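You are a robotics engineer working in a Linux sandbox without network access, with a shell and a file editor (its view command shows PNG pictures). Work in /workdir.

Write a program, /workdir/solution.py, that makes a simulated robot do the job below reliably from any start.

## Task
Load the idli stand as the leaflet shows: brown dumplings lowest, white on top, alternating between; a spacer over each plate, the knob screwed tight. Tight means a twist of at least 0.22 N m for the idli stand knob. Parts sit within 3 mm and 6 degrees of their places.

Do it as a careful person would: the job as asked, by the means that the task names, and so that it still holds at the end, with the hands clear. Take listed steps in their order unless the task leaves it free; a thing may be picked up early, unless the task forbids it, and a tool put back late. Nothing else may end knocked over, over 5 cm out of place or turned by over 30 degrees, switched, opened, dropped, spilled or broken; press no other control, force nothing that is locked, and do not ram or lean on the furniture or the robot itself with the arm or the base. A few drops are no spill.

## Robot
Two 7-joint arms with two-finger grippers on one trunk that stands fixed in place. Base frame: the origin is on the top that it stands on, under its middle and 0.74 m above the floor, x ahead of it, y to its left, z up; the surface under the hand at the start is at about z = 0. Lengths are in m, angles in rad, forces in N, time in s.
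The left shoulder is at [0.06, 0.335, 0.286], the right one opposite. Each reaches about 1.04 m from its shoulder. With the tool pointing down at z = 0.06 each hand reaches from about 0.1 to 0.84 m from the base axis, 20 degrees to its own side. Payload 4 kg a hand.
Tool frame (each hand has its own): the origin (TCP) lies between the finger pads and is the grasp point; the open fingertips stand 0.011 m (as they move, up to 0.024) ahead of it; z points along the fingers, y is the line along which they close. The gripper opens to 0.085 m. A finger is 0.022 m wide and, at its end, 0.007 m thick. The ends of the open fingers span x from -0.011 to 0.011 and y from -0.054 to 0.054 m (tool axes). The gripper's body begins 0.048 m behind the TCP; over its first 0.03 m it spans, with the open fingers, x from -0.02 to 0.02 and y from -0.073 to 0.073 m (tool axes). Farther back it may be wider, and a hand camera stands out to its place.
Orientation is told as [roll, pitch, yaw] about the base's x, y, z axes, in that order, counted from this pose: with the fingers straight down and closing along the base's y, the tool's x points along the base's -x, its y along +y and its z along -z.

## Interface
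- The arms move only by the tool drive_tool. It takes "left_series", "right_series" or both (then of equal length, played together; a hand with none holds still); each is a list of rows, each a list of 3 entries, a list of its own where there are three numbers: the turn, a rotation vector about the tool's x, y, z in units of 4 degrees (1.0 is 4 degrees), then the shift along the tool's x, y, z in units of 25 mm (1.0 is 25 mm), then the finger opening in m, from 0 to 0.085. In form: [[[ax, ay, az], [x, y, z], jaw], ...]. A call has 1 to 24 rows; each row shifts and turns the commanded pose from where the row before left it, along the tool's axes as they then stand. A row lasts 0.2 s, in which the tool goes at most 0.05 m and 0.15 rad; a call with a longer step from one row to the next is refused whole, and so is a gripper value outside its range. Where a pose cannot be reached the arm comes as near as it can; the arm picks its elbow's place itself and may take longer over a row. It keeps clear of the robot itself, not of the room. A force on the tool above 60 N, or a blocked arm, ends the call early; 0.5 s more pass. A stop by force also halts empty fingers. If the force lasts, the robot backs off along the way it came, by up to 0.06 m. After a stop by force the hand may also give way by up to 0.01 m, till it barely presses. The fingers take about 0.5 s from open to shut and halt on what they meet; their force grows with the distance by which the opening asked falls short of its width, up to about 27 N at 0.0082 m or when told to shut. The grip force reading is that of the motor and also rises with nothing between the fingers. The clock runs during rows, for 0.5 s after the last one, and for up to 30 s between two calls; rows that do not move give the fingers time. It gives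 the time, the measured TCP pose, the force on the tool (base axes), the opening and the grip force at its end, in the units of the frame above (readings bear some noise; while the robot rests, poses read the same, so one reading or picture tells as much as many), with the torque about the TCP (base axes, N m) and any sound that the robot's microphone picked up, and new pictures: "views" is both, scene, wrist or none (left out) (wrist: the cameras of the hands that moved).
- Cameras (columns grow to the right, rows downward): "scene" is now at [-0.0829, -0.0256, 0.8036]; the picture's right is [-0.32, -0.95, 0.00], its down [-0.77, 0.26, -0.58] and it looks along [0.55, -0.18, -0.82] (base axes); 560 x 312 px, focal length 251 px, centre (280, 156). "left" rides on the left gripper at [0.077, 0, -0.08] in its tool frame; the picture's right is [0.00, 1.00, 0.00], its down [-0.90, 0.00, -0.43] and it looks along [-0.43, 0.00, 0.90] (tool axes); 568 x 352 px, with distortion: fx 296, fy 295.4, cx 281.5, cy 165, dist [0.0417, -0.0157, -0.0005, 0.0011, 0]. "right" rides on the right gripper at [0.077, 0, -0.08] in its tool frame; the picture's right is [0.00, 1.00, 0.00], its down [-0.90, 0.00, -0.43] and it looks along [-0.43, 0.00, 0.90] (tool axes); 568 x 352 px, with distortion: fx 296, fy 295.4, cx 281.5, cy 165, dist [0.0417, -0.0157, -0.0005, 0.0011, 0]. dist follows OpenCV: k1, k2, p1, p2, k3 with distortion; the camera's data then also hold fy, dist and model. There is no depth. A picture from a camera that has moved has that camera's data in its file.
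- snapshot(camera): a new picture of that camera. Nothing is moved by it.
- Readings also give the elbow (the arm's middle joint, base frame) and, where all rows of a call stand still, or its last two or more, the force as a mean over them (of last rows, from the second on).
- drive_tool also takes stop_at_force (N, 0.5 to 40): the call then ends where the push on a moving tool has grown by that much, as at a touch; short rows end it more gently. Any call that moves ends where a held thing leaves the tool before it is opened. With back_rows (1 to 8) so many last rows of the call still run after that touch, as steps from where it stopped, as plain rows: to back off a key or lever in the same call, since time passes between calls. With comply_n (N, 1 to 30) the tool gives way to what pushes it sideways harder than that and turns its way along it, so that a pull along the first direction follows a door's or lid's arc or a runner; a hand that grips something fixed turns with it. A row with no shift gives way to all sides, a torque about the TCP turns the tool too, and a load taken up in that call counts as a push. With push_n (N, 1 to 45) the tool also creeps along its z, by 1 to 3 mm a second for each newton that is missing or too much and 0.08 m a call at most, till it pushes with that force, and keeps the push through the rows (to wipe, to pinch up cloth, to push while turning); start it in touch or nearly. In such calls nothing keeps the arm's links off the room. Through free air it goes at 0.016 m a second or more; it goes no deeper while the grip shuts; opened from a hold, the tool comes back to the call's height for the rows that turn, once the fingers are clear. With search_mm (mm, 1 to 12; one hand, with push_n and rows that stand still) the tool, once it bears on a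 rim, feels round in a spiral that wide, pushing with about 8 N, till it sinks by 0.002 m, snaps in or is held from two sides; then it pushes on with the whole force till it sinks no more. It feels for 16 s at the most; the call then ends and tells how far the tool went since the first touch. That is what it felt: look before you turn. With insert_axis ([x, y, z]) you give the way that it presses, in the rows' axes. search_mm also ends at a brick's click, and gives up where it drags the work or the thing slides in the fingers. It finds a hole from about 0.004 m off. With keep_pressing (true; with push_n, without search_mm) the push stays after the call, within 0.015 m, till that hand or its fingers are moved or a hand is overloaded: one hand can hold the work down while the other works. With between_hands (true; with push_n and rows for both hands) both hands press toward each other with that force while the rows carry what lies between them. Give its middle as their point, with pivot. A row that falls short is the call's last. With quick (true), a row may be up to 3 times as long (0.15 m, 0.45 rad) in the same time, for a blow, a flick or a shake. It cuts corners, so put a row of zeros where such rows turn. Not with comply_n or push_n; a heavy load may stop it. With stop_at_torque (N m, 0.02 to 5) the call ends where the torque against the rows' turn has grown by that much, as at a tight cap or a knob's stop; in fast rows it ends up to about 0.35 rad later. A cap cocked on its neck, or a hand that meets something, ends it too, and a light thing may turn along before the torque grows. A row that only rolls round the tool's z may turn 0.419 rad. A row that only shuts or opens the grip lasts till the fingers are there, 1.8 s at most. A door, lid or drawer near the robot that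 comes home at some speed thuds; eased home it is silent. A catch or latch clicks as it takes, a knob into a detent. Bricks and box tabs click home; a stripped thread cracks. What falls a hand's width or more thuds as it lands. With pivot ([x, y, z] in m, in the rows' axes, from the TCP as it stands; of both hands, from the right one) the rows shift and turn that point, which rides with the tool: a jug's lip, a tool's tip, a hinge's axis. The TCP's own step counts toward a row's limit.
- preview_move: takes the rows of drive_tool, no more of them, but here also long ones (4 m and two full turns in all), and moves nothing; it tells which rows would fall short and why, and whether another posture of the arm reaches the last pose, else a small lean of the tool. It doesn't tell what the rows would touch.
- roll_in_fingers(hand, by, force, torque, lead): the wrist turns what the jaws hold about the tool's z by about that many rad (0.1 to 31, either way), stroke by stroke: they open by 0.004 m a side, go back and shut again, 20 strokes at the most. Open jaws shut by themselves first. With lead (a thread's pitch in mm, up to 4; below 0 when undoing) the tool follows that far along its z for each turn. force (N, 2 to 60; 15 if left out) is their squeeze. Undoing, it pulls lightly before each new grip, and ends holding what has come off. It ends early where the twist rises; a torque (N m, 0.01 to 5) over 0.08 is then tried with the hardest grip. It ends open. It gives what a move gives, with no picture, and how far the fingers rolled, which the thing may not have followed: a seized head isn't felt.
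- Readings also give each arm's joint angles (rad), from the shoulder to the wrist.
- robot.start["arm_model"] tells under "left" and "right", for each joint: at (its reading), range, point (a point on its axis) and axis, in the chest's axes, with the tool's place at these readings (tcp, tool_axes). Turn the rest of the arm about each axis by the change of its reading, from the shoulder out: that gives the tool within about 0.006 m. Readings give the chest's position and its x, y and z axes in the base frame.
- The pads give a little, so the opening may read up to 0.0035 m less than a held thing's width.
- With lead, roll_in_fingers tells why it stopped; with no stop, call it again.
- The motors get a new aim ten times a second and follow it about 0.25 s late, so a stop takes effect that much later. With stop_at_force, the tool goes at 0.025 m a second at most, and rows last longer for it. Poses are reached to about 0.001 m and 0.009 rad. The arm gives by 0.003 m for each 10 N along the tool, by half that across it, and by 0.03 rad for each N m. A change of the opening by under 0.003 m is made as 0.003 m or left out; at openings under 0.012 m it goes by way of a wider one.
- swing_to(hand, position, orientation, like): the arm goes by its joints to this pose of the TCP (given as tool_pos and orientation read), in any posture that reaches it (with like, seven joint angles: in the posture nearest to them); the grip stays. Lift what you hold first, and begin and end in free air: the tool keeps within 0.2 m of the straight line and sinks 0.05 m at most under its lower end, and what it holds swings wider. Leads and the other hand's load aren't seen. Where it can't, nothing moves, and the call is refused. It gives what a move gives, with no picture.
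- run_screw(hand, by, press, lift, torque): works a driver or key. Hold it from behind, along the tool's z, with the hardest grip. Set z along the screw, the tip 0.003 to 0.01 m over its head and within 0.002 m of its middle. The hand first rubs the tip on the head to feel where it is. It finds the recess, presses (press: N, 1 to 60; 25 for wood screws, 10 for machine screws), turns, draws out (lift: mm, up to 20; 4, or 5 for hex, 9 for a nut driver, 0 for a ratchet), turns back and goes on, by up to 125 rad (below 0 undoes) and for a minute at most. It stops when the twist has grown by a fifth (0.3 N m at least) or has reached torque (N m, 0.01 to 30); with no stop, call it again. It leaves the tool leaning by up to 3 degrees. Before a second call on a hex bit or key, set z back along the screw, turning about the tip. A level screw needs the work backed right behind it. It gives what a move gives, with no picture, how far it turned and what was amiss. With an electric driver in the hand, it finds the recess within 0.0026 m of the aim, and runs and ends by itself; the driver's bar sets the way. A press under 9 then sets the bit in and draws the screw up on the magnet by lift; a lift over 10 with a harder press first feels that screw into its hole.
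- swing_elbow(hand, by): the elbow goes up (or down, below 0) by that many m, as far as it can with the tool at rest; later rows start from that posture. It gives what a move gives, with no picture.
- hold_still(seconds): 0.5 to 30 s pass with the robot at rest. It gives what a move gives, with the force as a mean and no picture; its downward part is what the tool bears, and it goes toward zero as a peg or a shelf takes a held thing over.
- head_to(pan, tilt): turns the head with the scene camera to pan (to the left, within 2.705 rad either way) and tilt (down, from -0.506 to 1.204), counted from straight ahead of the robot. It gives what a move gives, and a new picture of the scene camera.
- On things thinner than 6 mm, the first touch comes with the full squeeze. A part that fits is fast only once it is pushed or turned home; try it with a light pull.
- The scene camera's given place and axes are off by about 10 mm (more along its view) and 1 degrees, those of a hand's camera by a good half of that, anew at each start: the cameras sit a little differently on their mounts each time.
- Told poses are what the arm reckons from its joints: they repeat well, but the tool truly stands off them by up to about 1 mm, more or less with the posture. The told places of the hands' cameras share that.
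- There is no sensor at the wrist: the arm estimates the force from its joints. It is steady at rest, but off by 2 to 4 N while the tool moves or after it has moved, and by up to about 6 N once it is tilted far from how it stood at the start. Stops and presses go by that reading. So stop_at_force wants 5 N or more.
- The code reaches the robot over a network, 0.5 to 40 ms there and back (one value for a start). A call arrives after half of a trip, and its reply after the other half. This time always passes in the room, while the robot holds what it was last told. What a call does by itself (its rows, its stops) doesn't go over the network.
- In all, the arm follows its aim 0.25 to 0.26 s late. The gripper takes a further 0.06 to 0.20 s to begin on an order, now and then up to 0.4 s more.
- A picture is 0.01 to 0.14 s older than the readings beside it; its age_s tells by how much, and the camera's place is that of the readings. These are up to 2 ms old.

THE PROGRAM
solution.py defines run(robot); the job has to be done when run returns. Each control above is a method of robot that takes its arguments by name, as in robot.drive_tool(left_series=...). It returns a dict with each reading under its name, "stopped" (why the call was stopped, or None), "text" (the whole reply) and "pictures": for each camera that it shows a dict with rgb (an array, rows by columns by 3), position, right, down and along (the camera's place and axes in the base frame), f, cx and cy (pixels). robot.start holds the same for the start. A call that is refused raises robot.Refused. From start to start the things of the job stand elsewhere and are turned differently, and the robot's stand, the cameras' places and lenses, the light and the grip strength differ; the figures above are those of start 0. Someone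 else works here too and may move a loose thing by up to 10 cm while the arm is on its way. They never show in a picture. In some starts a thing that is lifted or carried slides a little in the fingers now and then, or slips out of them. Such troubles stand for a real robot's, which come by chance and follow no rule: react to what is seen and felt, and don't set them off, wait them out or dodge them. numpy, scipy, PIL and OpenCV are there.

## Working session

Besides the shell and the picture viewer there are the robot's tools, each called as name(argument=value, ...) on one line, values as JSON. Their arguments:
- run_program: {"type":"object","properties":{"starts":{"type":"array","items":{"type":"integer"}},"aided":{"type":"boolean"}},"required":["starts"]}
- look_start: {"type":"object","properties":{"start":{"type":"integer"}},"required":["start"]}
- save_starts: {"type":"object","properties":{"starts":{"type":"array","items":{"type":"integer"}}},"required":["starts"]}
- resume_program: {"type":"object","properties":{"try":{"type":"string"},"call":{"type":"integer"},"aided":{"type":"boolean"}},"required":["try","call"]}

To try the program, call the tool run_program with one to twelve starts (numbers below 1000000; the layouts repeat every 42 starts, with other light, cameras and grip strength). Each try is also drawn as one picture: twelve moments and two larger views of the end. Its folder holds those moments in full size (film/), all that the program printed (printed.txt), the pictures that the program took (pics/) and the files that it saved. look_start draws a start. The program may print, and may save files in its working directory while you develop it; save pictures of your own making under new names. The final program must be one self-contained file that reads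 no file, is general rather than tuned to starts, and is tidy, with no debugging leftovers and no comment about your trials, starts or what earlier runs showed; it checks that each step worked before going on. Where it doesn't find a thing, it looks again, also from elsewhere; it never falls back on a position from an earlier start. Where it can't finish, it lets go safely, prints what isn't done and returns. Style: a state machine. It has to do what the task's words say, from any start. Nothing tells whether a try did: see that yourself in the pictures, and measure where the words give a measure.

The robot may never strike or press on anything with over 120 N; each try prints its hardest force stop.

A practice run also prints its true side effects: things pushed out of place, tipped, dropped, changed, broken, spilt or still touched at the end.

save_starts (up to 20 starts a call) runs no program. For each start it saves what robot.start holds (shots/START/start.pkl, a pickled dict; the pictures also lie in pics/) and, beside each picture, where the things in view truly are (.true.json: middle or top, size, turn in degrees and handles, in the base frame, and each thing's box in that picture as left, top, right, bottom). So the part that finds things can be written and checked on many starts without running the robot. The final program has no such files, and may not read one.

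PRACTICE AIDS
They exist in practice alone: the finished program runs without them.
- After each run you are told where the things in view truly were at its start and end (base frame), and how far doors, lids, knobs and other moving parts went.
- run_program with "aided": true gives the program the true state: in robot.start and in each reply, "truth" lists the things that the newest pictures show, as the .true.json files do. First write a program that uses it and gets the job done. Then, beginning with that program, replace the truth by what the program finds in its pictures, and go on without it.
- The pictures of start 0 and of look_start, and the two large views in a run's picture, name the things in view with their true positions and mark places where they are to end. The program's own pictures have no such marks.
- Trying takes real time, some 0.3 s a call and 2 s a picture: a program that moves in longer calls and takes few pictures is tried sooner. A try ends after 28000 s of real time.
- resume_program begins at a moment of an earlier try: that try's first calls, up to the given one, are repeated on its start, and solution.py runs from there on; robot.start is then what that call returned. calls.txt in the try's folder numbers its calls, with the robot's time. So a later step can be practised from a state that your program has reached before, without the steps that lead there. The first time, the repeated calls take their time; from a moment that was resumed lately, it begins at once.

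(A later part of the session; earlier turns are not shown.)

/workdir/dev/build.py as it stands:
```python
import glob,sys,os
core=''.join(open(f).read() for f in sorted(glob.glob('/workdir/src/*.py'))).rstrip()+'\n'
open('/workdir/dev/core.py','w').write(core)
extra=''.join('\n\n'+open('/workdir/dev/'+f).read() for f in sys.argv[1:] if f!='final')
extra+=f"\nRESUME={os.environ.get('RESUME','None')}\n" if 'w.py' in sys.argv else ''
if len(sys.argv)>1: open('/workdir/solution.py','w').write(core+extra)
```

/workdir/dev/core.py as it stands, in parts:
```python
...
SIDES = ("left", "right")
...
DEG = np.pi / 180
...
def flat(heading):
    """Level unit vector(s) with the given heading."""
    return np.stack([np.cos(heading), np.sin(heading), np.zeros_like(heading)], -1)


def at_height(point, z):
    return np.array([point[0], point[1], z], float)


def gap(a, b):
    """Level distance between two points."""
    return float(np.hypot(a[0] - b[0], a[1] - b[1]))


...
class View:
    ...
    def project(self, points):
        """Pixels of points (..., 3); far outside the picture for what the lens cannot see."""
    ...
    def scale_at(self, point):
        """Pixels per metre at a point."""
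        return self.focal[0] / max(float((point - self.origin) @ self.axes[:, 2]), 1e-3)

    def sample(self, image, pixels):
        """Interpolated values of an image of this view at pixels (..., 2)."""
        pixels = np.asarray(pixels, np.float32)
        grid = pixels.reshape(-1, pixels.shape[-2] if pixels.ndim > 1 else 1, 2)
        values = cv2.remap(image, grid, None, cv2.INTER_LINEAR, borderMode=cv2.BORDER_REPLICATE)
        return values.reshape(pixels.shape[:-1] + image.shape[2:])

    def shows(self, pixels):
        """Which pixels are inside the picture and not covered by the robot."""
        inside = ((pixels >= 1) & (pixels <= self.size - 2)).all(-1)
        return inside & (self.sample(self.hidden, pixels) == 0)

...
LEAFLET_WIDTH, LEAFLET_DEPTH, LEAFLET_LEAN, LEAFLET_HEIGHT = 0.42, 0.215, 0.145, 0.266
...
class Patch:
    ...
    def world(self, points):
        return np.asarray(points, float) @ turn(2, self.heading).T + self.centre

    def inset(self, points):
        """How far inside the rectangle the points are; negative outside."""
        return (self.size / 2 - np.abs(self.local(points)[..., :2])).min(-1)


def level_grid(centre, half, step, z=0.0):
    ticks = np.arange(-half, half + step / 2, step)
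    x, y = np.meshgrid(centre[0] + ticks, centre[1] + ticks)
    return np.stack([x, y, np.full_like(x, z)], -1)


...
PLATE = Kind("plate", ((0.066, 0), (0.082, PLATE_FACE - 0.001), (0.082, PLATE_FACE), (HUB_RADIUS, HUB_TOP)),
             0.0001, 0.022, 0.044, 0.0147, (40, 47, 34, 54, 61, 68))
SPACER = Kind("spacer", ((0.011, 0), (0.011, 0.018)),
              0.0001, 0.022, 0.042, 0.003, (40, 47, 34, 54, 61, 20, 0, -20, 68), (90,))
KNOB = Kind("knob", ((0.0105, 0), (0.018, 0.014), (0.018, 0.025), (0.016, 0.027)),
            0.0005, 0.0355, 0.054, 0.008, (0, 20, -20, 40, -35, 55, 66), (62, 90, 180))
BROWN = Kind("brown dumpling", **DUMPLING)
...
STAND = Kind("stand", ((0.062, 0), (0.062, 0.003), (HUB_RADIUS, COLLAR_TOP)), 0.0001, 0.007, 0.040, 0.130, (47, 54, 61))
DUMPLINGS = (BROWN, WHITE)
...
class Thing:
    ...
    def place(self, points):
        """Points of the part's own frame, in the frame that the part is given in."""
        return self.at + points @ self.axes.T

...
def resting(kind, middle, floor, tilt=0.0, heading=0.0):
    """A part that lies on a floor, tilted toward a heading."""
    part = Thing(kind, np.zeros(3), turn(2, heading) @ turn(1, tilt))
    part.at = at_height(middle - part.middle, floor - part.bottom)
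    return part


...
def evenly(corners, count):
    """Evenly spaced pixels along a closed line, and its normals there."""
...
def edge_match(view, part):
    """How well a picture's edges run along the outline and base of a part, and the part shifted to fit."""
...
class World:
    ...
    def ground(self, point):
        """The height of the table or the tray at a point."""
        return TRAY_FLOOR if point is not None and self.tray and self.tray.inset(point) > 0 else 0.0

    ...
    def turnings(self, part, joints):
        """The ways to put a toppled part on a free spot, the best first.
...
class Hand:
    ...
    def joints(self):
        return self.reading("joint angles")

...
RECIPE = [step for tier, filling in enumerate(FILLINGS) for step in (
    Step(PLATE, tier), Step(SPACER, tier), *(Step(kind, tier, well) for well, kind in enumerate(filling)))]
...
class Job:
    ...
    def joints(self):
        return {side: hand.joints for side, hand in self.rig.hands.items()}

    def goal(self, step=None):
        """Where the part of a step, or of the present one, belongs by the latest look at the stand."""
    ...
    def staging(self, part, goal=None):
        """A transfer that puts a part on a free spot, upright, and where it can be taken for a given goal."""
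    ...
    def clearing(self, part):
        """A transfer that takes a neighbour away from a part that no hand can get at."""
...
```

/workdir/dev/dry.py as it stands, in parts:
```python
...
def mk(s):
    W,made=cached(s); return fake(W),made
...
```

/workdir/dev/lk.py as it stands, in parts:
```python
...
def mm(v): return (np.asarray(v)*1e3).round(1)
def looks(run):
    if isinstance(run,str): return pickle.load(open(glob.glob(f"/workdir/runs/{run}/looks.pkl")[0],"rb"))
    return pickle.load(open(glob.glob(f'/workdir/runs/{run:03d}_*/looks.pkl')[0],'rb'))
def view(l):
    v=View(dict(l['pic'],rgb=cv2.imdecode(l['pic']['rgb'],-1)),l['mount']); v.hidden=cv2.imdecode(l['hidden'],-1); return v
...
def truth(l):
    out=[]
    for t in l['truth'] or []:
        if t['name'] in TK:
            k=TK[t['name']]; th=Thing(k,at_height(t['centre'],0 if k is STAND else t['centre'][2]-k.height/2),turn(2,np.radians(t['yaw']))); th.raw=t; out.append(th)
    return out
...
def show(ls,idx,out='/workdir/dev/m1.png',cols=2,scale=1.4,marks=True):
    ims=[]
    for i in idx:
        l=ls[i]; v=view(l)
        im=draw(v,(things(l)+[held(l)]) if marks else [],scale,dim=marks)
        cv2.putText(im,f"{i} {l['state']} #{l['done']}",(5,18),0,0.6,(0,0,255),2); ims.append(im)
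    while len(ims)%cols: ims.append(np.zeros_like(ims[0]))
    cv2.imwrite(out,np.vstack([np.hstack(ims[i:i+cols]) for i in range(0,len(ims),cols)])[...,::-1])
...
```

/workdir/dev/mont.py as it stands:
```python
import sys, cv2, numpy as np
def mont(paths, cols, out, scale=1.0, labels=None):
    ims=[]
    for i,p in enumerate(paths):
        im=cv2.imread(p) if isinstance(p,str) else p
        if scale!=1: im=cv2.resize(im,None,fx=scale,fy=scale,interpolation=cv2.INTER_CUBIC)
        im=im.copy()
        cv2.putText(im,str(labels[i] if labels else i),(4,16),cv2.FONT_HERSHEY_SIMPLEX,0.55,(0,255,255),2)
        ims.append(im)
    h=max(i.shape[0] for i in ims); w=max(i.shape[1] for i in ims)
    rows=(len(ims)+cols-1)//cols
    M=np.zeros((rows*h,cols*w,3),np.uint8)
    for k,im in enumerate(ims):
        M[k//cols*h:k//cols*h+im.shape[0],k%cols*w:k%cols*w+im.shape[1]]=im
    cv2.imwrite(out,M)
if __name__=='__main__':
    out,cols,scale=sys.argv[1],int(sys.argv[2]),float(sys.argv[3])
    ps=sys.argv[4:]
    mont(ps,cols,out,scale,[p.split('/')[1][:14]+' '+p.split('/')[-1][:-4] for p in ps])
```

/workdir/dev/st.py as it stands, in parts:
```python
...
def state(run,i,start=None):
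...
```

```bash
cd /workdir/dev; cat lk.py | head -40; sed -n 1,2p ../runs/069_start113/log.txt; ./py lk.py 069_start113 97 100; sed -n 305,337p <(cat ../src/g_plan.py ../src/h_world.py)
```

```text
import pickle, sys, glob
sys.path.insert(0,'/workdir/dev')
from core import *
from mont import mont
np.set_printoptions(precision=1,suppress=True,linewidth=200)
KINDS={k.name:k for k in (PLATE,SPACER,KNOB,BROWN,WHITE,STAND)}
TK={'idli stand foot':STAND,'idli plate':PLATE,'brass spacer':SPACER,'ragi dumpling':BROWN,'rice dumpling':WHITE,'idli stand knob':KNOB}
def mm(v): return (np.asarray(v)*1e3).round(1)
def looks(run):
    if isinstance(run,str): return pickle.load(open(glob.glob(f"/workdir/runs/{run}/looks.pkl")[0],"rb"))
    return pickle.load(open(glob.glob(f'/workdir/runs/{run:03d}_*/looks.pkl')[0],'rb'))
def view(l):
    v=View(dict(l['pic'],rgb=cv2.imdecode(l['pic']['rgb'],-1)),l['mount']); v.hidden=cv2.imdecode(l['hidden'],-1); return v
def things(l): return [Thing(KINDS[n],a,x) for n,a,x,s in l['things']]
def held(l): return l['load'] and Thing(KINDS[l['load'][0]],*l['load'][1:]).carried_to(*l['pose'])
def truth(l):
    out=[]
    for t in l['truth'] or []:
        if t['name'] in TK:
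            k=TK[t['name']]; th=Thing(k,at_height(t['centre'],0 if k is STAND else t['centre'][2]-k.height/2),turn(2,np.radians(t['yaw']))); th.raw=t; out.append(th)
    return out
def draw(v,ths,scale=2,col=(255,0,0),img=None,dim=True):
    if img is None:
        img=v.rgb.copy()
        if dim: img[v.hidden>0]=(img[v.hidden>0]*0.75).astype(np.uint8)
        img=cv2.resize(img,None,fx=scale,fy=scale,interpolation=cv2.INTER_CUBIC)
    for t in ths:
        if t is None: continue
        p,n=outline(v,t)
        for q in (v.project(t.place(p))+0.5)*scale-0.5: cv2.circle(img,tuple(np.round(q).astype(int).tolist()),1,col,-1)
        if t.kind is PLATE:
            for q in (v.project(t.place(STEAM_HOLES))+0.5)*scale-0.5: cv2.circle(img,tuple(np.round(q).astype(int).tolist()),5,col,1)
    return img
def show(ls,idx,out='/workdir/dev/m1.png',cols=2,scale=1.4,marks=True):
    ims=[]
    for i in idx:
        l=ls[i]; v=view(l)
        im=draw(v,(things(l)+[held(l)]) if marks else [],scale,dim=marks)
        cv2.putText(im,f"{i} {l['state']} #{l['done']}",(5,18),0,0.6,(0,0,255),2); ims.append(im)
    while len(ims)%cols: ims.append(np.zeros_like(ims[0]))
survey [0] looks 0-1 t26 r18 table [562. -57.   0.] 180 leaflet [ 502.  -369.5    0. ] tray [274.4 -78.8   0. ] 6
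search [12] looks 2-4 t41 r46 lacking [0, 0, 0, 0, 0]
        for kind, count in SUPPLY.items():
            if sum(part.kind is kind for part in self.stack) < count:
                self.loose += [Thing(kind, s.thing.at, s.thing.axes, self.fallen and bool(kind.rests))
                               for s in spot(view, kind, self.ground)
                               if (kind is PLATE or s.shown > 0.7 and not self.plate_under(s.thing))
                               and self.is_new(view, s.thing)]
        for part in missed:
            part.credit -= 1
            if part.credit < 0 or self.lacking(part.kind) < 0:
                self.loose.remove(part)
        self.find_fallen(view)

    def refit(self, view, part):
        """Corrects a loose part's place by a picture; False if the picture does not bear it out."""
        if self.on_stand(part) or part.upset or not view.shows(view.project(part.middle)):
            return True
        sighting = fit(view, part, reach=0.005 if view.trusted else 0.012)
        if confirmed(sighting):
            part.credit = min(part.credit + 1, 2)
            if view.trusted and sighting.shown > 0.55:
                part.at, part.axes = sighting.thing.at, sighting.thing.axes
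        return confirmed(sighting)

    def is_new(self, view, part):
        """Whether a part seen fairly from above is none of the known things, and lies where a part can lie."""
        known = self.loose + [other for other in self.mirages if other.kind is part.kind]
        if self.on_stand(part):
            known += [other for other in self.stack if other.at[2] >= self.top().at[2]]
        on_rim = part.kind is BROWN and not self.on_stand(part) and -0.009 < self.tray.inset(part.middle) < 0.013
        return (self.table.inset(part.at) > 0 and gap(part.at, TRUNK_FOOT) > TRUNK_FOOT[2] + 0.01 and not on_rim
                and gap(view.origin, part.at) < 1.5 * (view.origin - part.at) @ UP
                and all(gap(part.middle, other.middle) > 0.024 for other in known))
```

View /workdir/dev/m1.png

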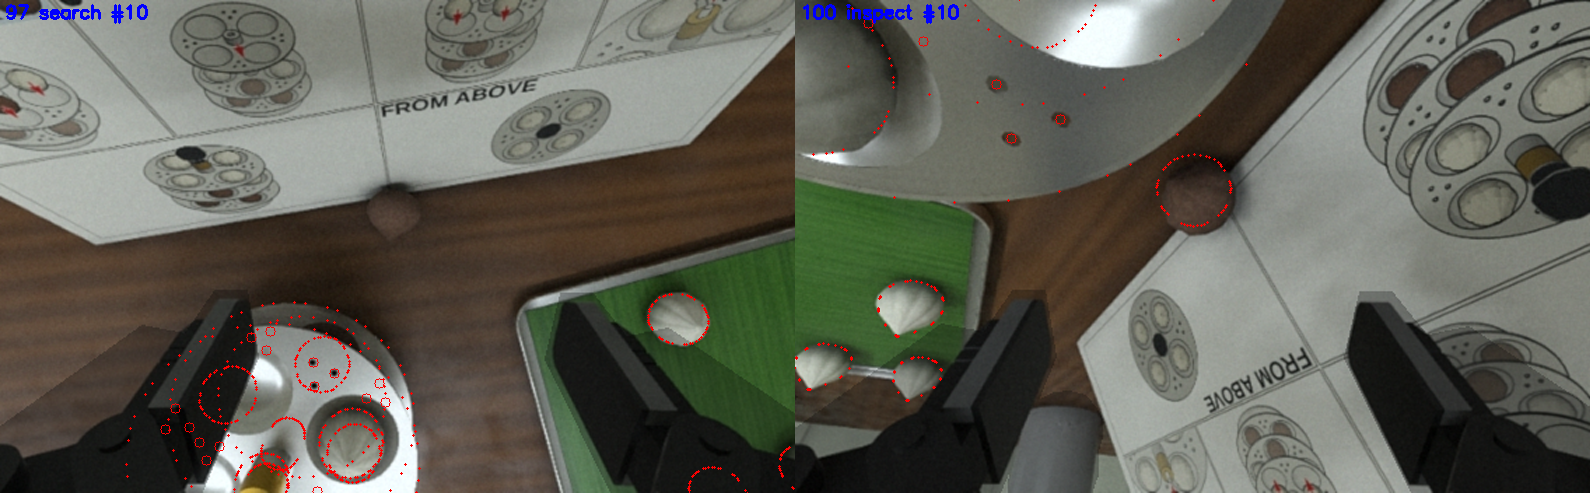

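```bash
cd /workdir/dev; ./py lk.py 069_start113 50 52 ; cp m1.png m2.png; cat > /tmp/x.py <<'EOF'
import sys; sys.path.insert(0,'/workdir/dev')
from lk import *
ls=looks('069_start113'); show(ls,[50,51,52,56],cols=2,scale=1.3)
EOF
./py /tmp/x.py; grep -n "LEAFLET_\|TRAY_" ../src/e_room.py | head -8; cat ../src/b_arm.py | sed -n 75,110p
```

```text
5:LEAFLET_WIDTH, LEAFLET_DEPTH, LEAFLET_LEAN, LEAFLET_HEIGHT = 0.42, 0.215, 0.145, 0.266
6:TRAY_SIZE, TRAY_FLOOR, TRAY_RIM = np.array([0.292, 0.224]), 0.004, 0.013
77:    across = np.linspace(-1, 1, 21) * LEAFLET_WIDTH / 2
78:    sheet = np.array([(x, LEAFLET_LEAN * s, LEAFLET_HEIGHT * s) for x in across for s in (0.04, 0.12, 0.2, 0.3)])
80:    beside = np.array([(side * (LEAFLET_WIDTH / 2 + out), LEAFLET_LEAN * s, LEAFLET_HEIGHT * s)
84:    feet = np.array([(x, table.size[1] / 2 - LEAFLET_DEPTH + y, 0)
92:    centre = table.world(foot + [0, LEAFLET_DEPTH / 2, 0])
93:    return table, Patch(centre, table.heading, np.array([LEAFLET_WIDTH, LEAFLET_DEPTH]))
        near, far = self.offsets
        a, b = 2 * self.upper * self.fore, 2 * near * self.fore * np.sin(twist)
        rest = ((reach ** 2).sum(-1) - self.upper ** 2 - self.fore ** 2 - near ** 2 - far ** 2
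                - 2 * near * far * np.cos(twist))
        with np.errstate(invalid="ignore"):
            bend = np.arctan2(b, a) + np.arccos(rest / np.hypot(a, b))
            out = self.fore * np.sin(bend)
            aside = out * np.sin(twist) + far * np.cos(twist) + near
            ahead = np.sqrt(reach[..., 0] ** 2 + reach[..., 1] ** 2 - aside ** 2)
        pan = wrap(np.arctan2(reach[..., 1], reach[..., 0]) - np.arctan2(aside, ahead))
        lift = np.arctan2(ahead, reach[..., 2]) - np.arctan2(
            out * np.cos(twist) - far * np.sin(twist), self.upper + self.fore * np.cos(bend))
        forearm = turn(2, pan) @ turn(1, lift) @ turn(2, twist) @ turn(1, bend)
        m = np.swapaxes(forearm, -1, -2) @ axes @ self.tool.T
        wrist = (np.arctan2(flip * m[..., 1, 2], flip * m[..., 0, 2]),
                 flip * np.arccos(np.clip(m[..., 2, 2], -1, 1)),
                 np.arctan2(flip * m[..., 2, 1], -flip * m[..., 2, 0]))
        return np.stack(np.broadcast_arrays(pan, lift, twist, bend, *wrist), -1) * self.sign

    def slack(self, joints):
        """Distance of the tightest joint from its end."""
        room = np.minimum(joints - self.limits[:, 0], self.limits[:, 1] - joints).min(-1)
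        return np.nan_to_num(room, nan=-1.0)

    def link_balls(self, elbow, wrist):
        """The upper arm (first five) and the forearm as balls."""
        share = np.linspace(0.2, 1, 5)[:, None]
        upper = self.shoulder + share * (elbow[..., None, :] - self.shoulder)
        fore = elbow[..., None, :] + share * (wrist - elbow)[..., None, :]
        centres = np.concatenate([upper, fore], -2)
        return np.concatenate([centres, np.full(centres.shape[:-1] + (1,), 0.065)], -1)

    def balls(self, joints, hand):
        position, axes, elbow, wrist = self.forward(joints)
        return np.concatenate([self.link_balls(elbow, wrist), carried(hand, position, axes)], -2)
```

View /workdir/dev/m1.png

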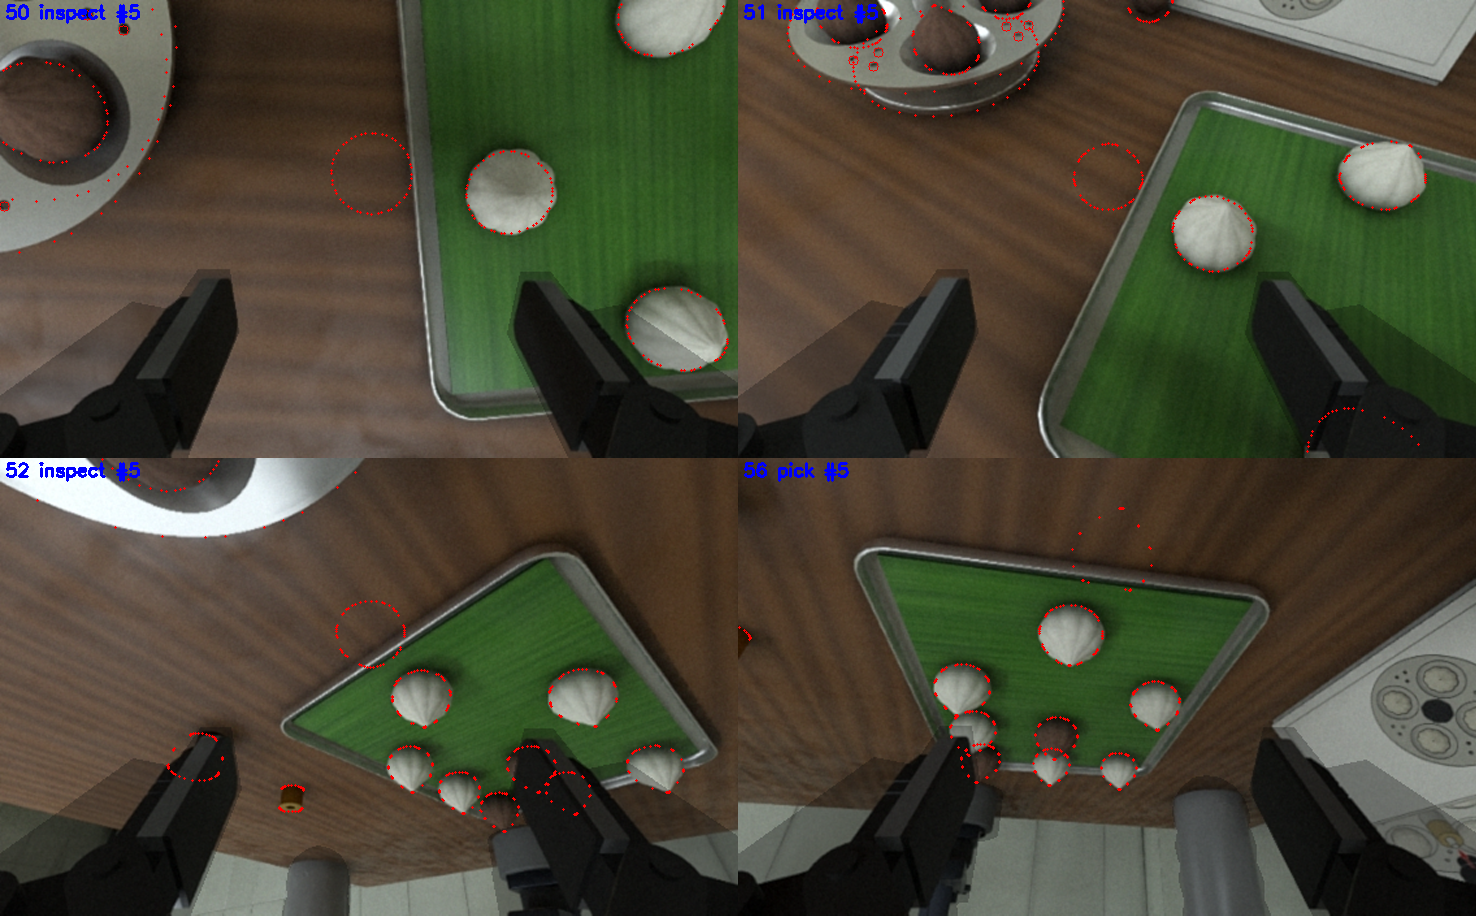

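```bash
cd /workdir/dev; cat > mi.py <<'EOF'
from lk import *
import re,os
data=[]
for d in sorted(glob.glob('/workdir/runs/0[4-6][0-9]_start*')):
    if not os.path.exists(d+'/log.txt') or not os.path.exists(d+'/looks.pkl'): continue
    L=[re.match(r'inspect \[\d+\] looks (\d+)-(\d+) \S+ \S+ (dismissed )?([a-z ]+) \[([^\]]+)\]',x) for x in open(d+'/log.txt')]
    L=[m for m in L if m and m[4]=='brown dumpling']
    if not L: continue
    ls=looks(os.path.basename(d))
    for m in L:
        a,b=int(m[1]),int(m[2]); mid=np.array(m[5].split(),float)/1e3
        if b<a: continue
        T=[t for l in ls[a:b+1] for t in truth(l) if t.kind is BROWN]
        t=min(T,key=lambda t:gap(t.at,mid),default=None); dist=gap(t.at,mid) if t else 1
        data.append(dict(run=os.path.basename(d),a=a,b=b,mid=mid,dismissed=bool(m[3]),dist=dist,tilt=t and t.raw['tilt'],z=t and t.raw['centre'][2],ls=ls[a:b+1]))
        print(data[-1]['run'],a,b,mm(mid),'dis' if m[3] else 'ACC','%.0f'%(dist*1e3),t and t.raw['tilt'],t and t.raw['centre'][2])
pickle.dump(data,open('/tmp/mi.pkl','wb'))
EOF
./py mi.py | awk '{print}' | cut -c1-90 | head -150 | column -c 200 | head -90
```

```text
bash: column: command not found
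```

```bash
cd /workdir/dev; cat > mi2.py <<'EOF'
from lk import *
data=pickle.load(open('/tmp/mi.pkl','rb')); print(len(data))
def sectors(view,part):
    skin = view.project(part.place(part.skin(36)))
    pixels,normals=evenly(cv2.convexHull(skin.astype(np.float32))[:, 0], 60)
    shifts = level_grid((0, 0), 0.005 * view.scale_at(part.middle), 1.0)[..., :2].reshape(-1, 1, 2)
    right, down = (view.sample(slope, pixels + shifts) for slope in view.slopes)
    across = np.linalg.norm(right * normals[:, :1] + down * normals[:, 1:], axis=-1)
    along = np.linalg.norm(right * normals[:, 1:] - down * normals[:, :1], axis=-1)
    s=((across - along) / (across + along + 0.05) * view.shows(pixels + shifts))
    b=s.mean(1).argmax(); px=pixels+shifts[b]; mid=px.mean(0)
    inner=np.vstack([mid+k*(px-mid) for k in(0.5,0.75)]); outer=mid+1.35*(px-mid)
    sh=view.shows(outer)
    y=view.sample(view.yellowness,inner); r=view.sample(view.redness,inner)
    return s[b].mean(),np.sort(s[b].reshape(6,10).mean(1)),np.median(y),np.median(r),np.median(view.sample(view.yellowness,outer[sh])) if sh.any() else 0
rows=[]
for d in data:
    vs=[view(l) for l in d['ls']]; floor=max(d['mid'][2]-0.017,0); floor=0 if floor<0.002 else floor
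    guess=resting(BROWN,d['mid'],floor)
    poses=[(0.0, 0.0)] + [(tilt * DEG, heading * DEG) for tilt in BROWN.rests for heading in range(0, 360, 15)]
    sc=np.array([[edge_match(v,resting(BROWN,guess.middle,floor,*p))[0] for p in poses] for v in vs]); p=poses[sc.mean(0).argmax()]
    S=[sectors(v,resting(BROWN,guess.middle,floor,*p)) for v in vs]
    rows.append((d['dist']<0.014,sc.mean(0).max(),np.mean([s[1][:3].mean() for s in S]),np.mean([s[1][2:4].mean() for s in S]),np.median([s[2] for s in S]),np.median([s[3] for s in S]),np.median([s[2]-s[4] for s in S]),d['run'],d['a'],d['dismissed'],d['dist'],d['mid'][2]))
pickle.dump(rows,open('/tmp/mi2.pkl','wb'))
for r in sorted(rows,key=lambda r:(r[0],r[1])):
    if not r[0] and r[1]>0.1 or r[0] and r[1]<0.36: print(int(r[0]),'sc %.2f low %.2f med %.2f yel %.2f red %.2f dyel %.2f'%r[1:7],r[7],r[8],'dis' if r[9] else 'ACC','%.0f z%.0f'%(r[10]*1e3,r[11]*1e3))
print(sum(r[0] for r in rows),len(rows))
EOF
time ./py mi2.py
```

```text
131Traceback (most recent call last):
  File "/workdir/dev/mi2.py", line 21, in <module>
    sc=np.array([[edge_match(v,resting(BROWN,guess.middle,floor,*p))[0] for p in poses] for v in vs]); p=poses[sc.mean(0).argmax()]
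                  ~~~~~~~~~~^^^^^^^^^^^^^^^^^^^^^^^^^^^^^^^^^^^^^^^^
  File "/workdir/dev/core.py", line 860, in edge_match
    right, down = (view.sample(slope, pixels + shifts) for slope in view.slopes)
    ^^^^^^^^^^^
  File "/workdir/dev/core.py", line 860, in <genexpr>
    right, down = (view.sample(slope, pixels + shifts) for slope in view.slopes)
                   ~~~~~~~~~~~^^^^^^^^^^^^^^^^^^^^^^^^
  File "/workdir/dev/core.py", line 265, in sample
    values = cv2.remap(image, grid, None, cv2.INTER_LINEAR, borderMode=cv2.BORDER_REPLICATE)
cv2.error: OpenCV(4.12.0) /io/opencv/modules/imgproc/src/imgwarp.cpp:1713: error: (-215:Assertion failed) dst.cols < SHRT_MAX && dst.rows < SHRT_MAX && src.cols < SHRT_MAX && src.rows < SHRT_MAX in function 'remap'


real	1m5.671s
user	1m1.506s
sys	0m8.239s
```

```bash
cd /workdir/dev; cat ../src/d_view.py; sed -i 's/^    guess=resting(BROWN,d\[.mid.\],floor)/&\n    vs=[v for v in vs if 500<v.scale_at(guess.middle)<4000]\n    if not vs: print("skip",d["run"],d["a"]); continue/' mi2.py; time ./py mi2.py
```

```text
# ---------------------------------------------------------------- pictures

class View:
    """One picture with its camera. `mount` corrects the camera's told pose (turn, shift)."""

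    def __init__(self, picture, mount=None):
        self.picture = picture
        self.rgb = np.ascontiguousarray(picture["rgb"])
        self.size = np.array(self.rgb.shape[1::-1])
        self.focal = np.array([picture["f"], picture.get("fy") or picture["f"]], float)
        self.centre = np.array([picture["cx"], picture["cy"]], float)
        self.dist = np.zeros(5) if picture.get("dist") is None else np.array(picture["dist"], float)
        self.hidden = np.zeros(self.rgb.shape[:2], np.uint8)
        smooth = cv2.GaussianBlur(self.rgb.astype(np.float32), (0, 0), 0.7)
        self.colour = smooth @ np.array([(1 / 3, 1 / 3, 1 / 3), (1.2, -1.2, 0), (0, 0.8, -0.8)], np.float32).T
        red, green, blue = cv2.split(np.log(smooth + 6))
        self.light = (red + green + blue) / 3
        self.redness = red - green
        self.warmth = red - blue
        self.yellowness = 2 * green - red - blue
        self.trusted = mount is not None
        self.remount(mount if self.trusted else np.zeros(6))

    @cached_property
    def slopes(self):
        """How fast the colour changes to the right and downward, against the brightness there."""
        colour = cv2.GaussianBlur(self.colour, (0, 0), 0.8)
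        return [np.gradient(colour, axis=axis) / (colour[..., :1] + 15) for axis in (1, 0)]

    def remount(self, mount):
        told = np.array([self.picture[key] for key in ("right", "down", "along")], float).T
        self.axes = told @ rotation(mount[:3])
        self.origin = np.array(self.picture["position"], float) + told @ mount[3:]

    def project(self, points):
        """Pixels of points (..., 3); far outside the picture for what the lens cannot see."""
        local = (np.asarray(points, float) - self.origin) @ self.axes
        depth = np.maximum(local[..., 2], 1e-4)
        x, y = local[..., 0] / depth, local[..., 1] / depth
        k1, k2, p1, p2, k3 = self.dist
        r2 = np.minimum(x * x + y * y, 2.0)
        scale = 1 + r2 * (k1 + r2 * (k2 + r2 * k3))
        xc, yc = np.clip(x, -2, 2), np.clip(y, -2, 2)
        u = x * scale + 2 * p1 * xc * yc + p2 * (r2 + 2 * xc * xc)
        v = y * scale + 2 * p2 * xc * yc + p1 * (r2 + 2 * yc * yc)
        return np.clip(np.stack([u, v], -1) * self.focal + self.centre, -3e3, 3e3)

    def rays(self, pixels):
        matrix = np.array([[self.focal[0], 0, self.centre[0]], [0, self.focal[1], self.centre[1]], [0, 0, 1]])
        ideal = cv2.undistortPoints(np.array(pixels, float).reshape(-1, 1, 2), matrix, self.dist)[:, 0]
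        return np.c_[ideal, np.ones(len(ideal))] @ self.axes.T

    def onto(self, pixels, z):
        """Where these pixels' rays meet the level plane at height z."""
        rays = self.rays(pixels)
        return self.origin + rays * ((z - self.origin[2]) / np.minimum(rays[:, 2], -1e-3))[:, None]

    def scale_at(self, point):
        """Pixels per metre at a point."""
        return self.focal[0] / max(float((point - self.origin) @ self.axes[:, 2]), 1e-3)

    def sample(self, image, pixels):
        """Interpolated values of an image of this view at pixels (..., 2)."""
        pixels = np.asarray(pixels, np.float32)
        grid = pixels.reshape(-1, pixels.shape[-2] if pixels.ndim > 1 else 1, 2)
        values = cv2.remap(image, grid, None, cv2.INTER_LINEAR, borderMode=cv2.BORDER_REPLICATE)
        return values.reshape(pixels.shape[:-1] + image.shape[2:])

    def shows(self, pixels):
        """Which pixels are inside the picture and not covered by the robot."""
        inside = ((pixels >= 1) & (pixels <= self.size - 2)).all(-1)
        return inside & (self.sample(self.hidden, pixels) == 0)

    def cover(self, points):
        """Marks what a convex body with these corners covers."""
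        ahead = points[(points - self.origin) @ self.axes[:, 2] > 0.01]
        if len(ahead) > 2:
            cv2.fillConvexPoly(self.hidden, cv2.convexHull(self.project(ahead).round().astype(np.int32)), 255)

    def hide(self, balls):
        """Marks what these balls cover."""
        for ball in balls:
            sight = ball[:3] - self.origin
            distance = np.linalg.norm(sight)
            if distance > 1.2 * ball[3] and sight @ self.axes[:, 2] > 0.2 * distance:
                across = np.linalg.svd(sight[None])[2][1:]
                self.cover(ball[:3] + ring(ball[3], 0, 16)[:, :2] @ across)

131
0 sc 0.11 low -0.06 med 0.03 yel -0.01 red 0.30 dyel -0.01 055_start64 103 ACC 218 z12
0 sc 0.16 low 0.02 med 0.09 yel 0.02 red 0.26 dyel -0.01 069_start113 59 ACC 119 z17
0 sc 0.16 low -0.04 med 0.01 yel 0.06 red 0.41 dyel -0.01 055_start64 135 ACC 334 z17
0 sc 0.17 low -0.04 med 0.05 yel 0.05 red 0.41 dyel 0.00 055_start64 126 ACC 334 z12
0 sc 0.17 low 0.00 med 0.08 yel 0.00 red 0.26 dyel -0.03 069_start113 50 ACC 122 z17
1 sc 0.00 low 0.00 med 0.00 yel 0.10 red 0.10 dyel 0.10 055_start64 64 ACC 4 z17
1 sc 0.27 low 0.17 med 0.26 yel -0.05 red 0.30 dyel -0.04 061_start84 72 ACC 3 z17
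1 sc 0.27 low 0.16 med 0.27 yel -0.07 red 0.34 dyel -0.06 057_start64 181 ACC 2 z17
1 sc 0.27 low 0.17 med 0.28 yel -0.10 red 0.31 dyel -0.02 055_start67 54 ACC 5 z17
1 sc 0.28 low 0.18 med 0.31 yel -0.07 red 0.34 dyel -0.07 057_start64 146 ACC 3 z17
1 sc 0.28 low 0.20 med 0.27 yel -0.07 red 0.34 dyel -0.05 055_start64 156 ACC 5 z17
1 sc 0.28 low 0.21 med 0.26 yel -0.06 red 0.34 dyel -0.05 055_start64 180 ACC 4 z17
1 sc 0.28 low 0.22 med 0.26 yel -0.06 red 0.34 dyel -0.06 055_start64 196 ACC 5 z17
1 sc 0.28 low 0.20 med 0.25 yel -0.06 red 0.34 dyel -0.05 055_start64 164 ACC 4 z17
1 sc 0.28 low 0.22 med 0.27 yel -0.06 red 0.34 dyel -0.06 057_start64 111 ACC 5 z17
1 sc 0.28 low 0.12 med 0.22 yel -0.07 red 0.34 dyel -0.05 057_start64 198 ACC 4 z17
1 sc 0.29 low 0.21 med 0.27 yel -0.06 red 0.34 dyel -0.05 057_start64 7 ACC 4 z17
1 sc 0.29 low 0.21 med 0.27 yel -0.06 red 0.34 dyel -0.05 057_start64 16 ACC 3 z17
1 sc 0.29 low 0.16 med 0.25 yel -0.06 red 0.34 dyel -0.05 055_start64 61 ACC 4 z17
1 sc 0.29 low 0.20 med 0.28 yel -0.07 red 0.34 dyel -0.07 057_start64 93 ACC 4 z17
1 sc 0.29 low 0.18 med 0.27 yel -0.07 red 0.34 dyel -0.06 057_start64 212 ACC 5 z17
1 sc 0.29 low 0.21 med 0.24 yel -0.06 red 0.34 dyel -0.04 055_start64 188 ACC 5 z17
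1 sc 0.29 low 0.23 med 0.29 yel -0.06 red 0.34 dyel -0.07 057_start64 85 ACC 4 z17
1 sc 0.29 low 0.21 med 0.27 yel -0.06 red 0.34 dyel -0.05 057_start64 25 ACC 4 z17
1 sc 0.29 low 0.21 med 0.29 yel -0.06 red 0.34 dyel -0.06 057_start64 34 ACC 4 z17
1 sc 0.29 low 0.19 med 0.32 yel -0.06 red 0.34 dyel -0.08 057_start64 164 ACC 3 z17
1 sc 0.29 low 0.19 med 0.29 yel -0.06 red 0.34 dyel -0.08 057_start64 138 ACC 4 z17
1 sc 0.29 low 0.21 med 0.28 yel -0.06 red 0.34 dyel -0.06 057_start64 59 ACC 4 z17
1 sc 0.29 low 0.21 med 0.26 yel -0.06 red 0.34 dyel -0.05 057_start64 42 ACC 4 z17
1 sc 0.29 low 0.20 med 0.29 yel -0.07 red 0.34 dyel -0.05 057_start64 189 ACC 4 z17
1 sc 0.29 low 0.22 med 0.27 yel -0.06 red 0.34 dyel -0.06 055_start64 176 ACC 5 z17
1 sc 0.29 low 0.23 med 0.29 yel -0.06 red 0.34 dyel -0.07 057_start64 76 ACC 4 z17
1 sc 0.29 low 0.22 med 0.28 yel -0.06 red 0.34 dyel -0.06 057_start64 67 ACC 4 z17
1 sc 0.29 low 0.20 med 0.28 yel -0.06 red 0.34 dyel -0.07 057_start64 50 ACC 4 z17
1 sc 0.29 low 0.21 med 0.25 yel -0.06 red 0.34 dyel -0.05 055_start64 192 ACC 5 z17
1 sc 0.29 low 0.23 med 0.30 yel -0.06 red 0.34 dyel -0.07 057_start64 102 ACC 4 z17
1 sc 0.29 low 0.19 med 0.32 yel -0.06 red 0.34 dyel -0.07 057_start64 173 ACC 3 z17
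1 sc 0.29 low 0.22 med 0.27 yel -0.06 red 0.34 dyel -0.06 055_start64 160 ACC 4 z17
1 sc 0.29 low 0.20 med 0.28 yel -0.06 red 0.34 dyel -0.07 057_start64 129 ACC 4 z17
1 sc 0.29 low 0.21 med 0.27 yel -0.06 red 0.34 dyel -0.05 055_start64 168 ACC 5 z17
1 sc 0.29 low 0.22 med 0.27 yel -0.06 red 0.34 dyel -0.05 055_start64 184 ACC 4 z17
1 sc 0.30 low 0.20 med 0.28 yel -0.07 red 0.34 dyel -0.06 057_start64 207 ACC 5 z17
1 sc 0.30 low 0.21 med 0.32 yel -0.04 red 0.30 dyel -0.04 061_start84 79 ACC 8 z12
1 sc 0.30 low 0.22 med 0.30 yel -0.06 red 0.34 dyel -0.05 055_start64 172 ACC 5 z17
1 sc 0.30 low 0.20 med 0.29 yel -0.06 red 0.34 dyel -0.08 057_start64 155 ACC 4 z17
1 sc 0.30 low 0.24 med 0.29 yel -0.06 red 0.34 dyel -0.08 057_start64 120 ACC 4 z17
1 sc 0.31 low 0.24 med 0.28 yel -0.06 red 0.34 dyel -0.06 060_start64 3 ACC 4 z17
1 sc 0.31 low 0.24 med 0.30 yel -0.04 red 0.35 dyel -0.03 059_start64 8 ACC 1 z12
1 sc 0.31 low 0.24 med 0.30 yel -0.05 red 0.35 dyel -0.03 058_start64 8 ACC 1 z12
1 sc 0.31 low 0.24 med 0.28 yel -0.06 red 0.34 dyel -0.05 058_start64 3 ACC 4 z17
1 sc 0.31 low 0.24 med 0.31 yel -0.05 red 0.35 dyel -0.04 060_start64 8 ACC 0 z12
1 sc 0.31 low 0.25 med 0.30 yel -0.06 red 0.34 dyel -0.05 059_start64 3 ACC 4 z17
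1 sc 0.35 low 0.25 med 0.36 yel -0.10 red 0.32 dyel -0.03 055_start67 59 ACC 4 z12
1 sc 0.35 low 0.25 med 0.36 yel -0.05 red 0.22 dyel -0.10 069_start113 53 ACC 6 z17
92 131
real	2m31.742s
user	2m30.617s
sys	0m0.296s
```

```bash
cd /workdir/dev; cat st.py | head -40; sed -n 1,45p ../src/b_arm.py
```

```text
"""state(run, look) -> Job with fake hands in the world of that look"""
import re,pickle,os
from dry import *
import lk
def state(run,i,start=None):
    ls=lk.looks(run); l=ls[i]; s=start or int(run.split('start')[1])
    st=pickle.load(open(f'/workdir/shots/{s}/start.pkl','rb'))
    W=World({h:Arm(st,h) for h in SIDES})
    t=[x for x in open(f'/workdir/runs/{run}/log.txt') if x.startswith('survey') and 'table' in x][-1]
    n=[float(x) for x in re.findall(r'-?\d+\.?\d*',t.split('table')[1])]
    W.table=Patch(np.array(n[:3])/1e3,n[3]*DEG,TABLE_SIZE); W.leaflet=Patch(np.array(n[4:7])/1e3,n[3]*DEG,np.array([LEAFLET_WIDTH,LEAFLET_DEPTH])); W.tray=Patch(np.array(n[7:10])/1e3,n[10]*DEG,TRAY_SIZE)
    W.choose_parking()
    for nme,a,x,stk in l['things']:
        t=Thing(lk.KINDS[nme],a,x)
        if t.kind is STAND: W.stand=t
        else: (W.stack if stk else W.loose).append(t)
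    job=fake(W); job.done=len(W.stack)
    return job,ls

# ---------------------------------------------------------------- arm and hand model

def fingertip(opening):
    """How far the fingertips stand ahead of the TCP at this opening."""
    return np.sqrt(0.057 ** 2 - (opening / 2 - 0.006) ** 2) - 0.033


def hand_balls(opening):
    """The gripper, its camera and the wrist as balls (x, y, z, radius) in the tool frame."""
    tip, half = fingertip(opening), opening / 2
    balls = []
    for s in (-1, 1):
        balls += [(x, s * (half + 0.0035), tip - back, 0.0037)
                  for x in (-0.008, 0, 0.008) for back in (0.003, 0.013, 0.023)]
        balls += [(0, s * (half + 0.011), tip - 0.036, 0.013),
                  (0, s * (half + 0.020), tip - 0.054, 0.016),
                  (0, s * (0.040 + 0.35 * half), -0.050, 0.016),
                  (0, s * 0.053, -0.070, 0.019),
                  (0, s * 0.020, -0.066, 0.022),
                  (0, s * 0.025, -0.090, 0.022),
                  (0.047, s * 0.026, -0.154, 0.026)]
    balls += [(*point, 0.016) for point in ring(0.023, -0.111, 8)]
    balls += [(0.079, 0, -0.100, 0.021), (0.055, 0, -0.115, 0.015), (0.047, 0, -0.154, 0.026),
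              (-0.040, 0, -0.094, 0.019), (-0.040, 0, -0.113, 0.019),
              (0, 0, -0.135, 0.040), (0, 0, -0.170, 0.044), (0, 0, -0.215, 0.048),
              (0, 0, -0.262, 0.055), (0, 0, -0.310, 0.065)]
    return np.array(balls)


def carried(balls, position, axes):
    """Balls given in a frame, for many poses of that frame: (poses, balls, 4)."""
    centres = position[..., None, :] + balls[:, :3] @ np.swapaxes(axes, -1, -2)
    return np.concatenate([centres, np.broadcast_to(balls[:, 3:], centres.shape[:-1] + (1,))], -1)


class Arm:
    """Closed-form kinematics of one arm; the third joint is the free parameter."""

    def __init__(self, start, side):
        model = start["arm_model"][side]
        points = np.array(model["point"] + [model["tcp"]], float)
        axes = np.array(model["axis"], float)
        tool = np.array(model["tool_axes"], float).T
        for i in reversed(range(7)):
```

```bash
cd /workdir/dev; cat dry.py; ls ../shots | wc -l; ls ../shots | tr '\n' ' '
```

```text
import sys,time,os
os.environ['OMP_NUM_THREADS']='1'; os.environ['OPENBLAS_NUM_THREADS']='1'
sys.path.insert(0,'/workdir/dev'); os.chdir('/workdir/dev')
from lay import *
np.set_printoptions(precision=3,suppress=True,linewidth=200)

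Job.done=property(lambda s:len(s.placed),lambda s,n:setattr(s,'placed',dict(zip(RECIPE[:n],s.world.stack))))
class FH(Hand):
    def __init__(s,side,arm,j): s.side=side; s.arm=arm; s.j=j; s.load=None; s.mount=np.zeros(6); s.w=0.085; s.swings=0
    joints=property(lambda s:s.j); pose=property(lambda s:s.arm.forward(s.j)[:2]); width=property(lambda s:s.w)
    def swing(s,j): s.j=j; s.swings+=1
def cached(s):
    f=f'/tmp/lay{s}.pkl'
    if not os.path.exists(f):
        st,W=world(s); pickle.dump(({k:st[k] for k in('arm_model','chest position')},[(p.centre,p.heading,p.size) for p in(W.table,W.leaflet,W.tray)],[(t.kind.name,t.at,t.axes) for t in W.loose+[W.stand]]),open(f,'wb'))
    st,P,T=pickle.load(open(f,'rb')); W=World({h:Arm(st,h) for h in SIDES}); K={k.name:k for k in(PLATE,SPACER,KNOB,BROWN,WHITE,STAND)}
    W.table,W.leaflet,W.tray=[Patch(*p) for p in P]; T=[Thing(K[n],a,x) for n,a,x in T]; W.stand=T[-1]; W.loose=T[:-1]
    W.choose_parking()
    D=[t for t in W.loose if t.kind in DUMPLINGS]
    P=W.tray.local([t.at for t in D])[:,:2]; G=np.c_[(np.round(P[:,0]/0.0685-0.5)+0.5),np.round(P[:,1]/0.0685)]*0.0685
    W.tray.centre=W.tray.world(np.r_[(P-G).mean(0)+0.003,0])
    for x in (-1.5,-0.5,0.5,1.5):
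        for y in (-1,0,1):
            p=W.tray.world((x*0.0685,y*0.0685,0.004))
            if all(gap(p,t.at)>0.035 for t in D): W.loose.append(Thing(BROWN if W.lacking(BROWN)>0 else WHITE,p))
    rng=np.random.default_rng(s); made=[]
    for k in (PLATE,SPACER,KNOB):
        while W.lacking(k)>0:
            t=Thing(k,W.stand.at.copy()); S=np.array(W.free_spots(t,t.at,40)); S=S[W.table.local(S)[:,1]<0.15]; t.at=S[rng.integers(len(S))]; W.loose.append(t); made.append(k.name)
    return W,made
def mk(s):
    W,made=cached(s); return fake(W),made
def fake(W):
    job=Job.__new__(Job)
    class R: pass
    job.rig=R(); job.rig.hands={h:FH(h,W.arms[h],W.parked[h]) for h in SIDES}
    job.world=W; job.hand=job.rig.hands['right']; job.plan=None; job.done=job.tries=job.fumbles=job.troubles=0; job.hints=[]; job.cut_off=[]; job.forget=lambda p:None; job.written_off=99; job.unsure=job.astray=job.tight=job.review_due=False
    return job
def dry(s,verbose=False):
    job,made=mk(s); W=job.world; t0=time.time(); out=[]; worst=0; sides=''
    while job.done<len(RECIPE) and job.tries<3 and len(out)<8:
        try:
            t1=time.time(); job.choose(); p=job.plan
            if verbose: print(job.done,p.part.kind.name,p.side,round(p.pick_lean/DEG),round(p.cost,1),p.part.at,p.goal.at,round(time.time()-t1,1))
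            job.travel(p.side,p.pick_joints); h=job.hand
            pos,ax=h.pose; h.load=p.part.seen_from(pos-W.hover(p.part),ax); h.w=p.part.kind.width
            if p.part is W.stand: W.stand.at=p.goal.at; out.append('stand'); h.load=None; h.w=.085; h.j=p.place_joints; continue
            W.loose.remove(p.part)
            try: job.travel(p.side,p.place_joints)
            except Trouble: W.loose.append(p.part); raise
            finally: h.load=None; h.w=0.085
            worst=max(worst,p.cost); sides+=p.side[0]
            if job.building(): W.stack.append(p.goal); job.done+=1; job.tries=0
            else: W.loose.append(p.goal); out.append(f'stage#{job.done}:{p.part.kind.name[:5]}')
        except Trouble as e: job.tries+=1; out.append(f'!#{job.done}:{str(e)[:14]}')
    print(s,'OK ' if job.done==len(RECIPE) else 'FAIL',f'{time.time()-t0:.0f}s worst {worst:.1f} sw {sum(h.swings for h in job.rig.hands.values())}',sides,W.stand.at[:2],*out,made or '',flush=True)
if __name__=='__main__':
    A=[int(a) for a in sys.argv[1:] if a.isdigit()]
    if 'v' in sys.argv: dry(A[0],True)
    else:
        from multiprocessing import Pool
        with Pool(2) as P: P.map(dry,A or range(30),1)
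36
0 1 10 11 12 13 14 15 16 17 18 19 2 20 21 22 23 24 25 26 27 28 29 3 4 46 5 50 53 6 64 67 69 7 8 9 
```

```bash
cd /workdir/dev; ./py build.py >/dev/null; cat > cov.py <<'EOF'
from dry import *
def loaded(s,n):
    job,_=mk(s); W=job.world
    for step in RECIPE[:n]:
        g=job.goal(step); p=min((t for t in W.loose if t.kind is step.kind),key=lambda t:gap(t.at,g.at)); W.loose.remove(p); W.stack.append(g); job.done=len(W.stack)
    return job
def free(W,p,r):
    return (W.table.inset(p)>r and W.leaflet.inset(p)<-r+0.001 and abs(W.tray.inset(p)-0.003)>r-0.002 and gap(p,W.stand.at)>STAND.radius+r and gap(p,(0,0))>0.056+r
        and all(gap(p,a.shoulder)>0.06+r for a in W.arms.values()) and all(gap(p,t.at)>t.kind.radius+r-0.001 for t in W.loose))
def places(W,cat,r,rng):
    a=rng.uniform(0,2*np.pi); u=rng.uniform(-1,1)
    if cat=='leaflet': return W.leaflet.world((u*0.2,-LEAFLET_DEPTH/2-r+rng.uniform(-0.001,0.004),0))
    if cat in('trayout','trayin'):
        k=rng.integers(2); q=np.zeros(3); q[k]=rng.choice([-1,1])*(W.tray.size[k]/2+(r if cat=='trayout' else -r-0.007)); q[1-k]=u*(W.tray.size[1-k]/2-r); return W.tray.world(q)
    if cat=='plate': return rng.choice([t for t in W.loose if t.kind is PLATE]).at+(PLATE.radius+r)*flat(a)
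    if cat=='stand': return W.stand.at+(PLATE.radius+r-rng.uniform(0,0.012))*flat(a)
    if cat=='mate': return at_height(rng.choice([t for t in W.loose if t.kind in DUMPLINGS]).at+(0.018+r)*flat(a),0)
    if cat=='column': return [np.zeros(3)+(0.056+r)*flat(a),at_height(W.arms[SIDES[rng.integers(2)]].shoulder,0)+(0.06+r)*flat(a)][rng.integers(2)]
    return W.stand.at+rng.uniform(0.1,0.3)*flat(a)
def one(args):
    s,cat=args; rng=np.random.default_rng(s*7+len(cat)); job=loaded(s,8 if s%2 else 4); W=job.world; kind=[BROWN,BROWN,SPACER,KNOB][s%4] if cat!='mate' else BROWN
    old=next(t for t in W.loose if t.kind is kind); W.loose.remove(old)
    for _ in range(200):
        p=places(W,cat,kind.radius,rng)
        if free(W,p,kind.radius): break
    else: return cat,s,'none'
    part=resting(kind,p,W.ground(p),kind.rests[0]*DEG,rng.uniform(0,6.28)); W.loose.append(part); t0=time.time(); res='FAIL'
    for tries in TRIES:
        job.tries=tries; job.cut_off=[]
        if hasattr(W,'leeway'): W.leeway=min(tries,3)*0.003
        plan=job.staging(part)
        if plan: res='ok%d'%tries; break
        plan=job.clearing(part); part.doubt=False
        if plan: res='clear:'+plan.part.kind.name[:5]; break
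    print(cat,s,kind.name[:5],res,'%.1f'%(plan.cost if plan else 0),'%.0fs'%(time.time()-t0),(p[:2]*1e3).round(),flush=True)
    return cat,s,res
TRIES=(0,3) if 'leeway' in open('core.py').read().split('class World')[1][:1500] else (0,)
if __name__=='__main__':
    from multiprocessing import Pool
    from collections import Counter
    cats=[a for a in sys.argv[1:] if not a.isdigit()] or 'leaflet trayout trayin plate stand mate column any'.split(); N=int(next((a for a in sys.argv[1:] if a.isdigit()),12))
    with Pool(2) as P: R=P.map(one,[(s,c) for c in cats for s in range(N)],1)
    for c in cats: print('SUM',c,dict(Counter(r[2] for r in R if r[0]==c)))
EOF
time ./py cov.py 14 > /tmp/cov0.txt 2>&1; grep "FAIL\|SUM\|Error" /tmp/cov0.txt
```

```text
column 0 brown FAIL 0.0 0s [  24. -399.]
column 1 brown FAIL 0.0 0s [  55. -252.]
column 2 space FAIL 0.0 0s [-13.  66.]
column 4 brown FAIL 0.0 0s [  65. -408.]
column 8 brown FAIL 0.0 0s [  -0. -379.]
column 10 space FAIL 0.0 0s [-34.  58.]
column 6 space FAIL 0.0 12s [   6. -284.]
column 11 knob FAIL 0.0 27s [-15. 308.]
SUM leaflet {'ok0': 14}
SUM trayout {'ok0': 11, 'clear:stand': 1, 'clear:white': 2}
SUM trayin {'ok0': 12, 'clear:brown': 1, 'clear:white': 1}
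SUM plate {'ok0': 13, 'clear:plate': 1}
SUM stand {'clear:stand': 14}
SUM mate {'ok0': 14}
SUM column {'FAIL': 8, 'ok0': 6}
SUM any {'ok0': 13, 'clear:white': 1}
real	1m57.586s
user	3m45.994s
sys	0m5.166s
```

```bash
cd /workdir/dev; cat > /tmp/x.py <<'EOF'
import sys; sys.path.insert(0,'/workdir/dev')
from st import *
job,ls=state('069_start113',101,29); W=job.world
print([ (t['name'],t['centre'],t['yaw']) for l in ls for t in l['truth'] if 'leaf' in t['name']][:1], W.leaflet.centre, W.leaflet.heading/DEG)
for y,head in product((-0.2546,-0.252,-0.250,-0.247),(60,90,120)):
    part=resting(BROWN,np.array([0.5,y,0]),0,73*DEG,head*DEG); W.loose.append(part); job.cut_off=[]
    o=W.turnings(part,job.joints()); p=job.staging(part)
    print(y,head,'inset %.1f'%(W.leaflet.inset(part.middle)*1e3),len(o),p and (p.side,round(p.cost,1),round(p.pick_lean/DEG),round(p.pick_heading/DEG)))
    W.loose.remove(part)
EOF
./py /tmp/x.py
```

```text
[] [ 0.5 -0.4  0. ] 180.0
-0.2546 60 inset -7.4 0 None
-0.2546 90 inset -7.4 0 None
-0.2546 120 inset -7.4 0 None
-0.252 60 inset -10.0 0 None
-0.252 90 inset -10.0 0 None
-0.252 120 inset -10.0 0 None
-0.25 60 inset -12.0 0 None
-0.25 90 inset -12.0 58 ('right', np.float64(4.1), -18, 90)
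-0.25 120 inset -12.0 0 None
-0.247 60 inset -15.0 67 ('right', np.float64(5.7), -18, 95)
-0.247 90 inset -15.0 67 ('right', np.float64(3.4), -18, 90)
-0.247 120 inset -15.0 43 ('right', np.float64(5.7), 18, 265)
```

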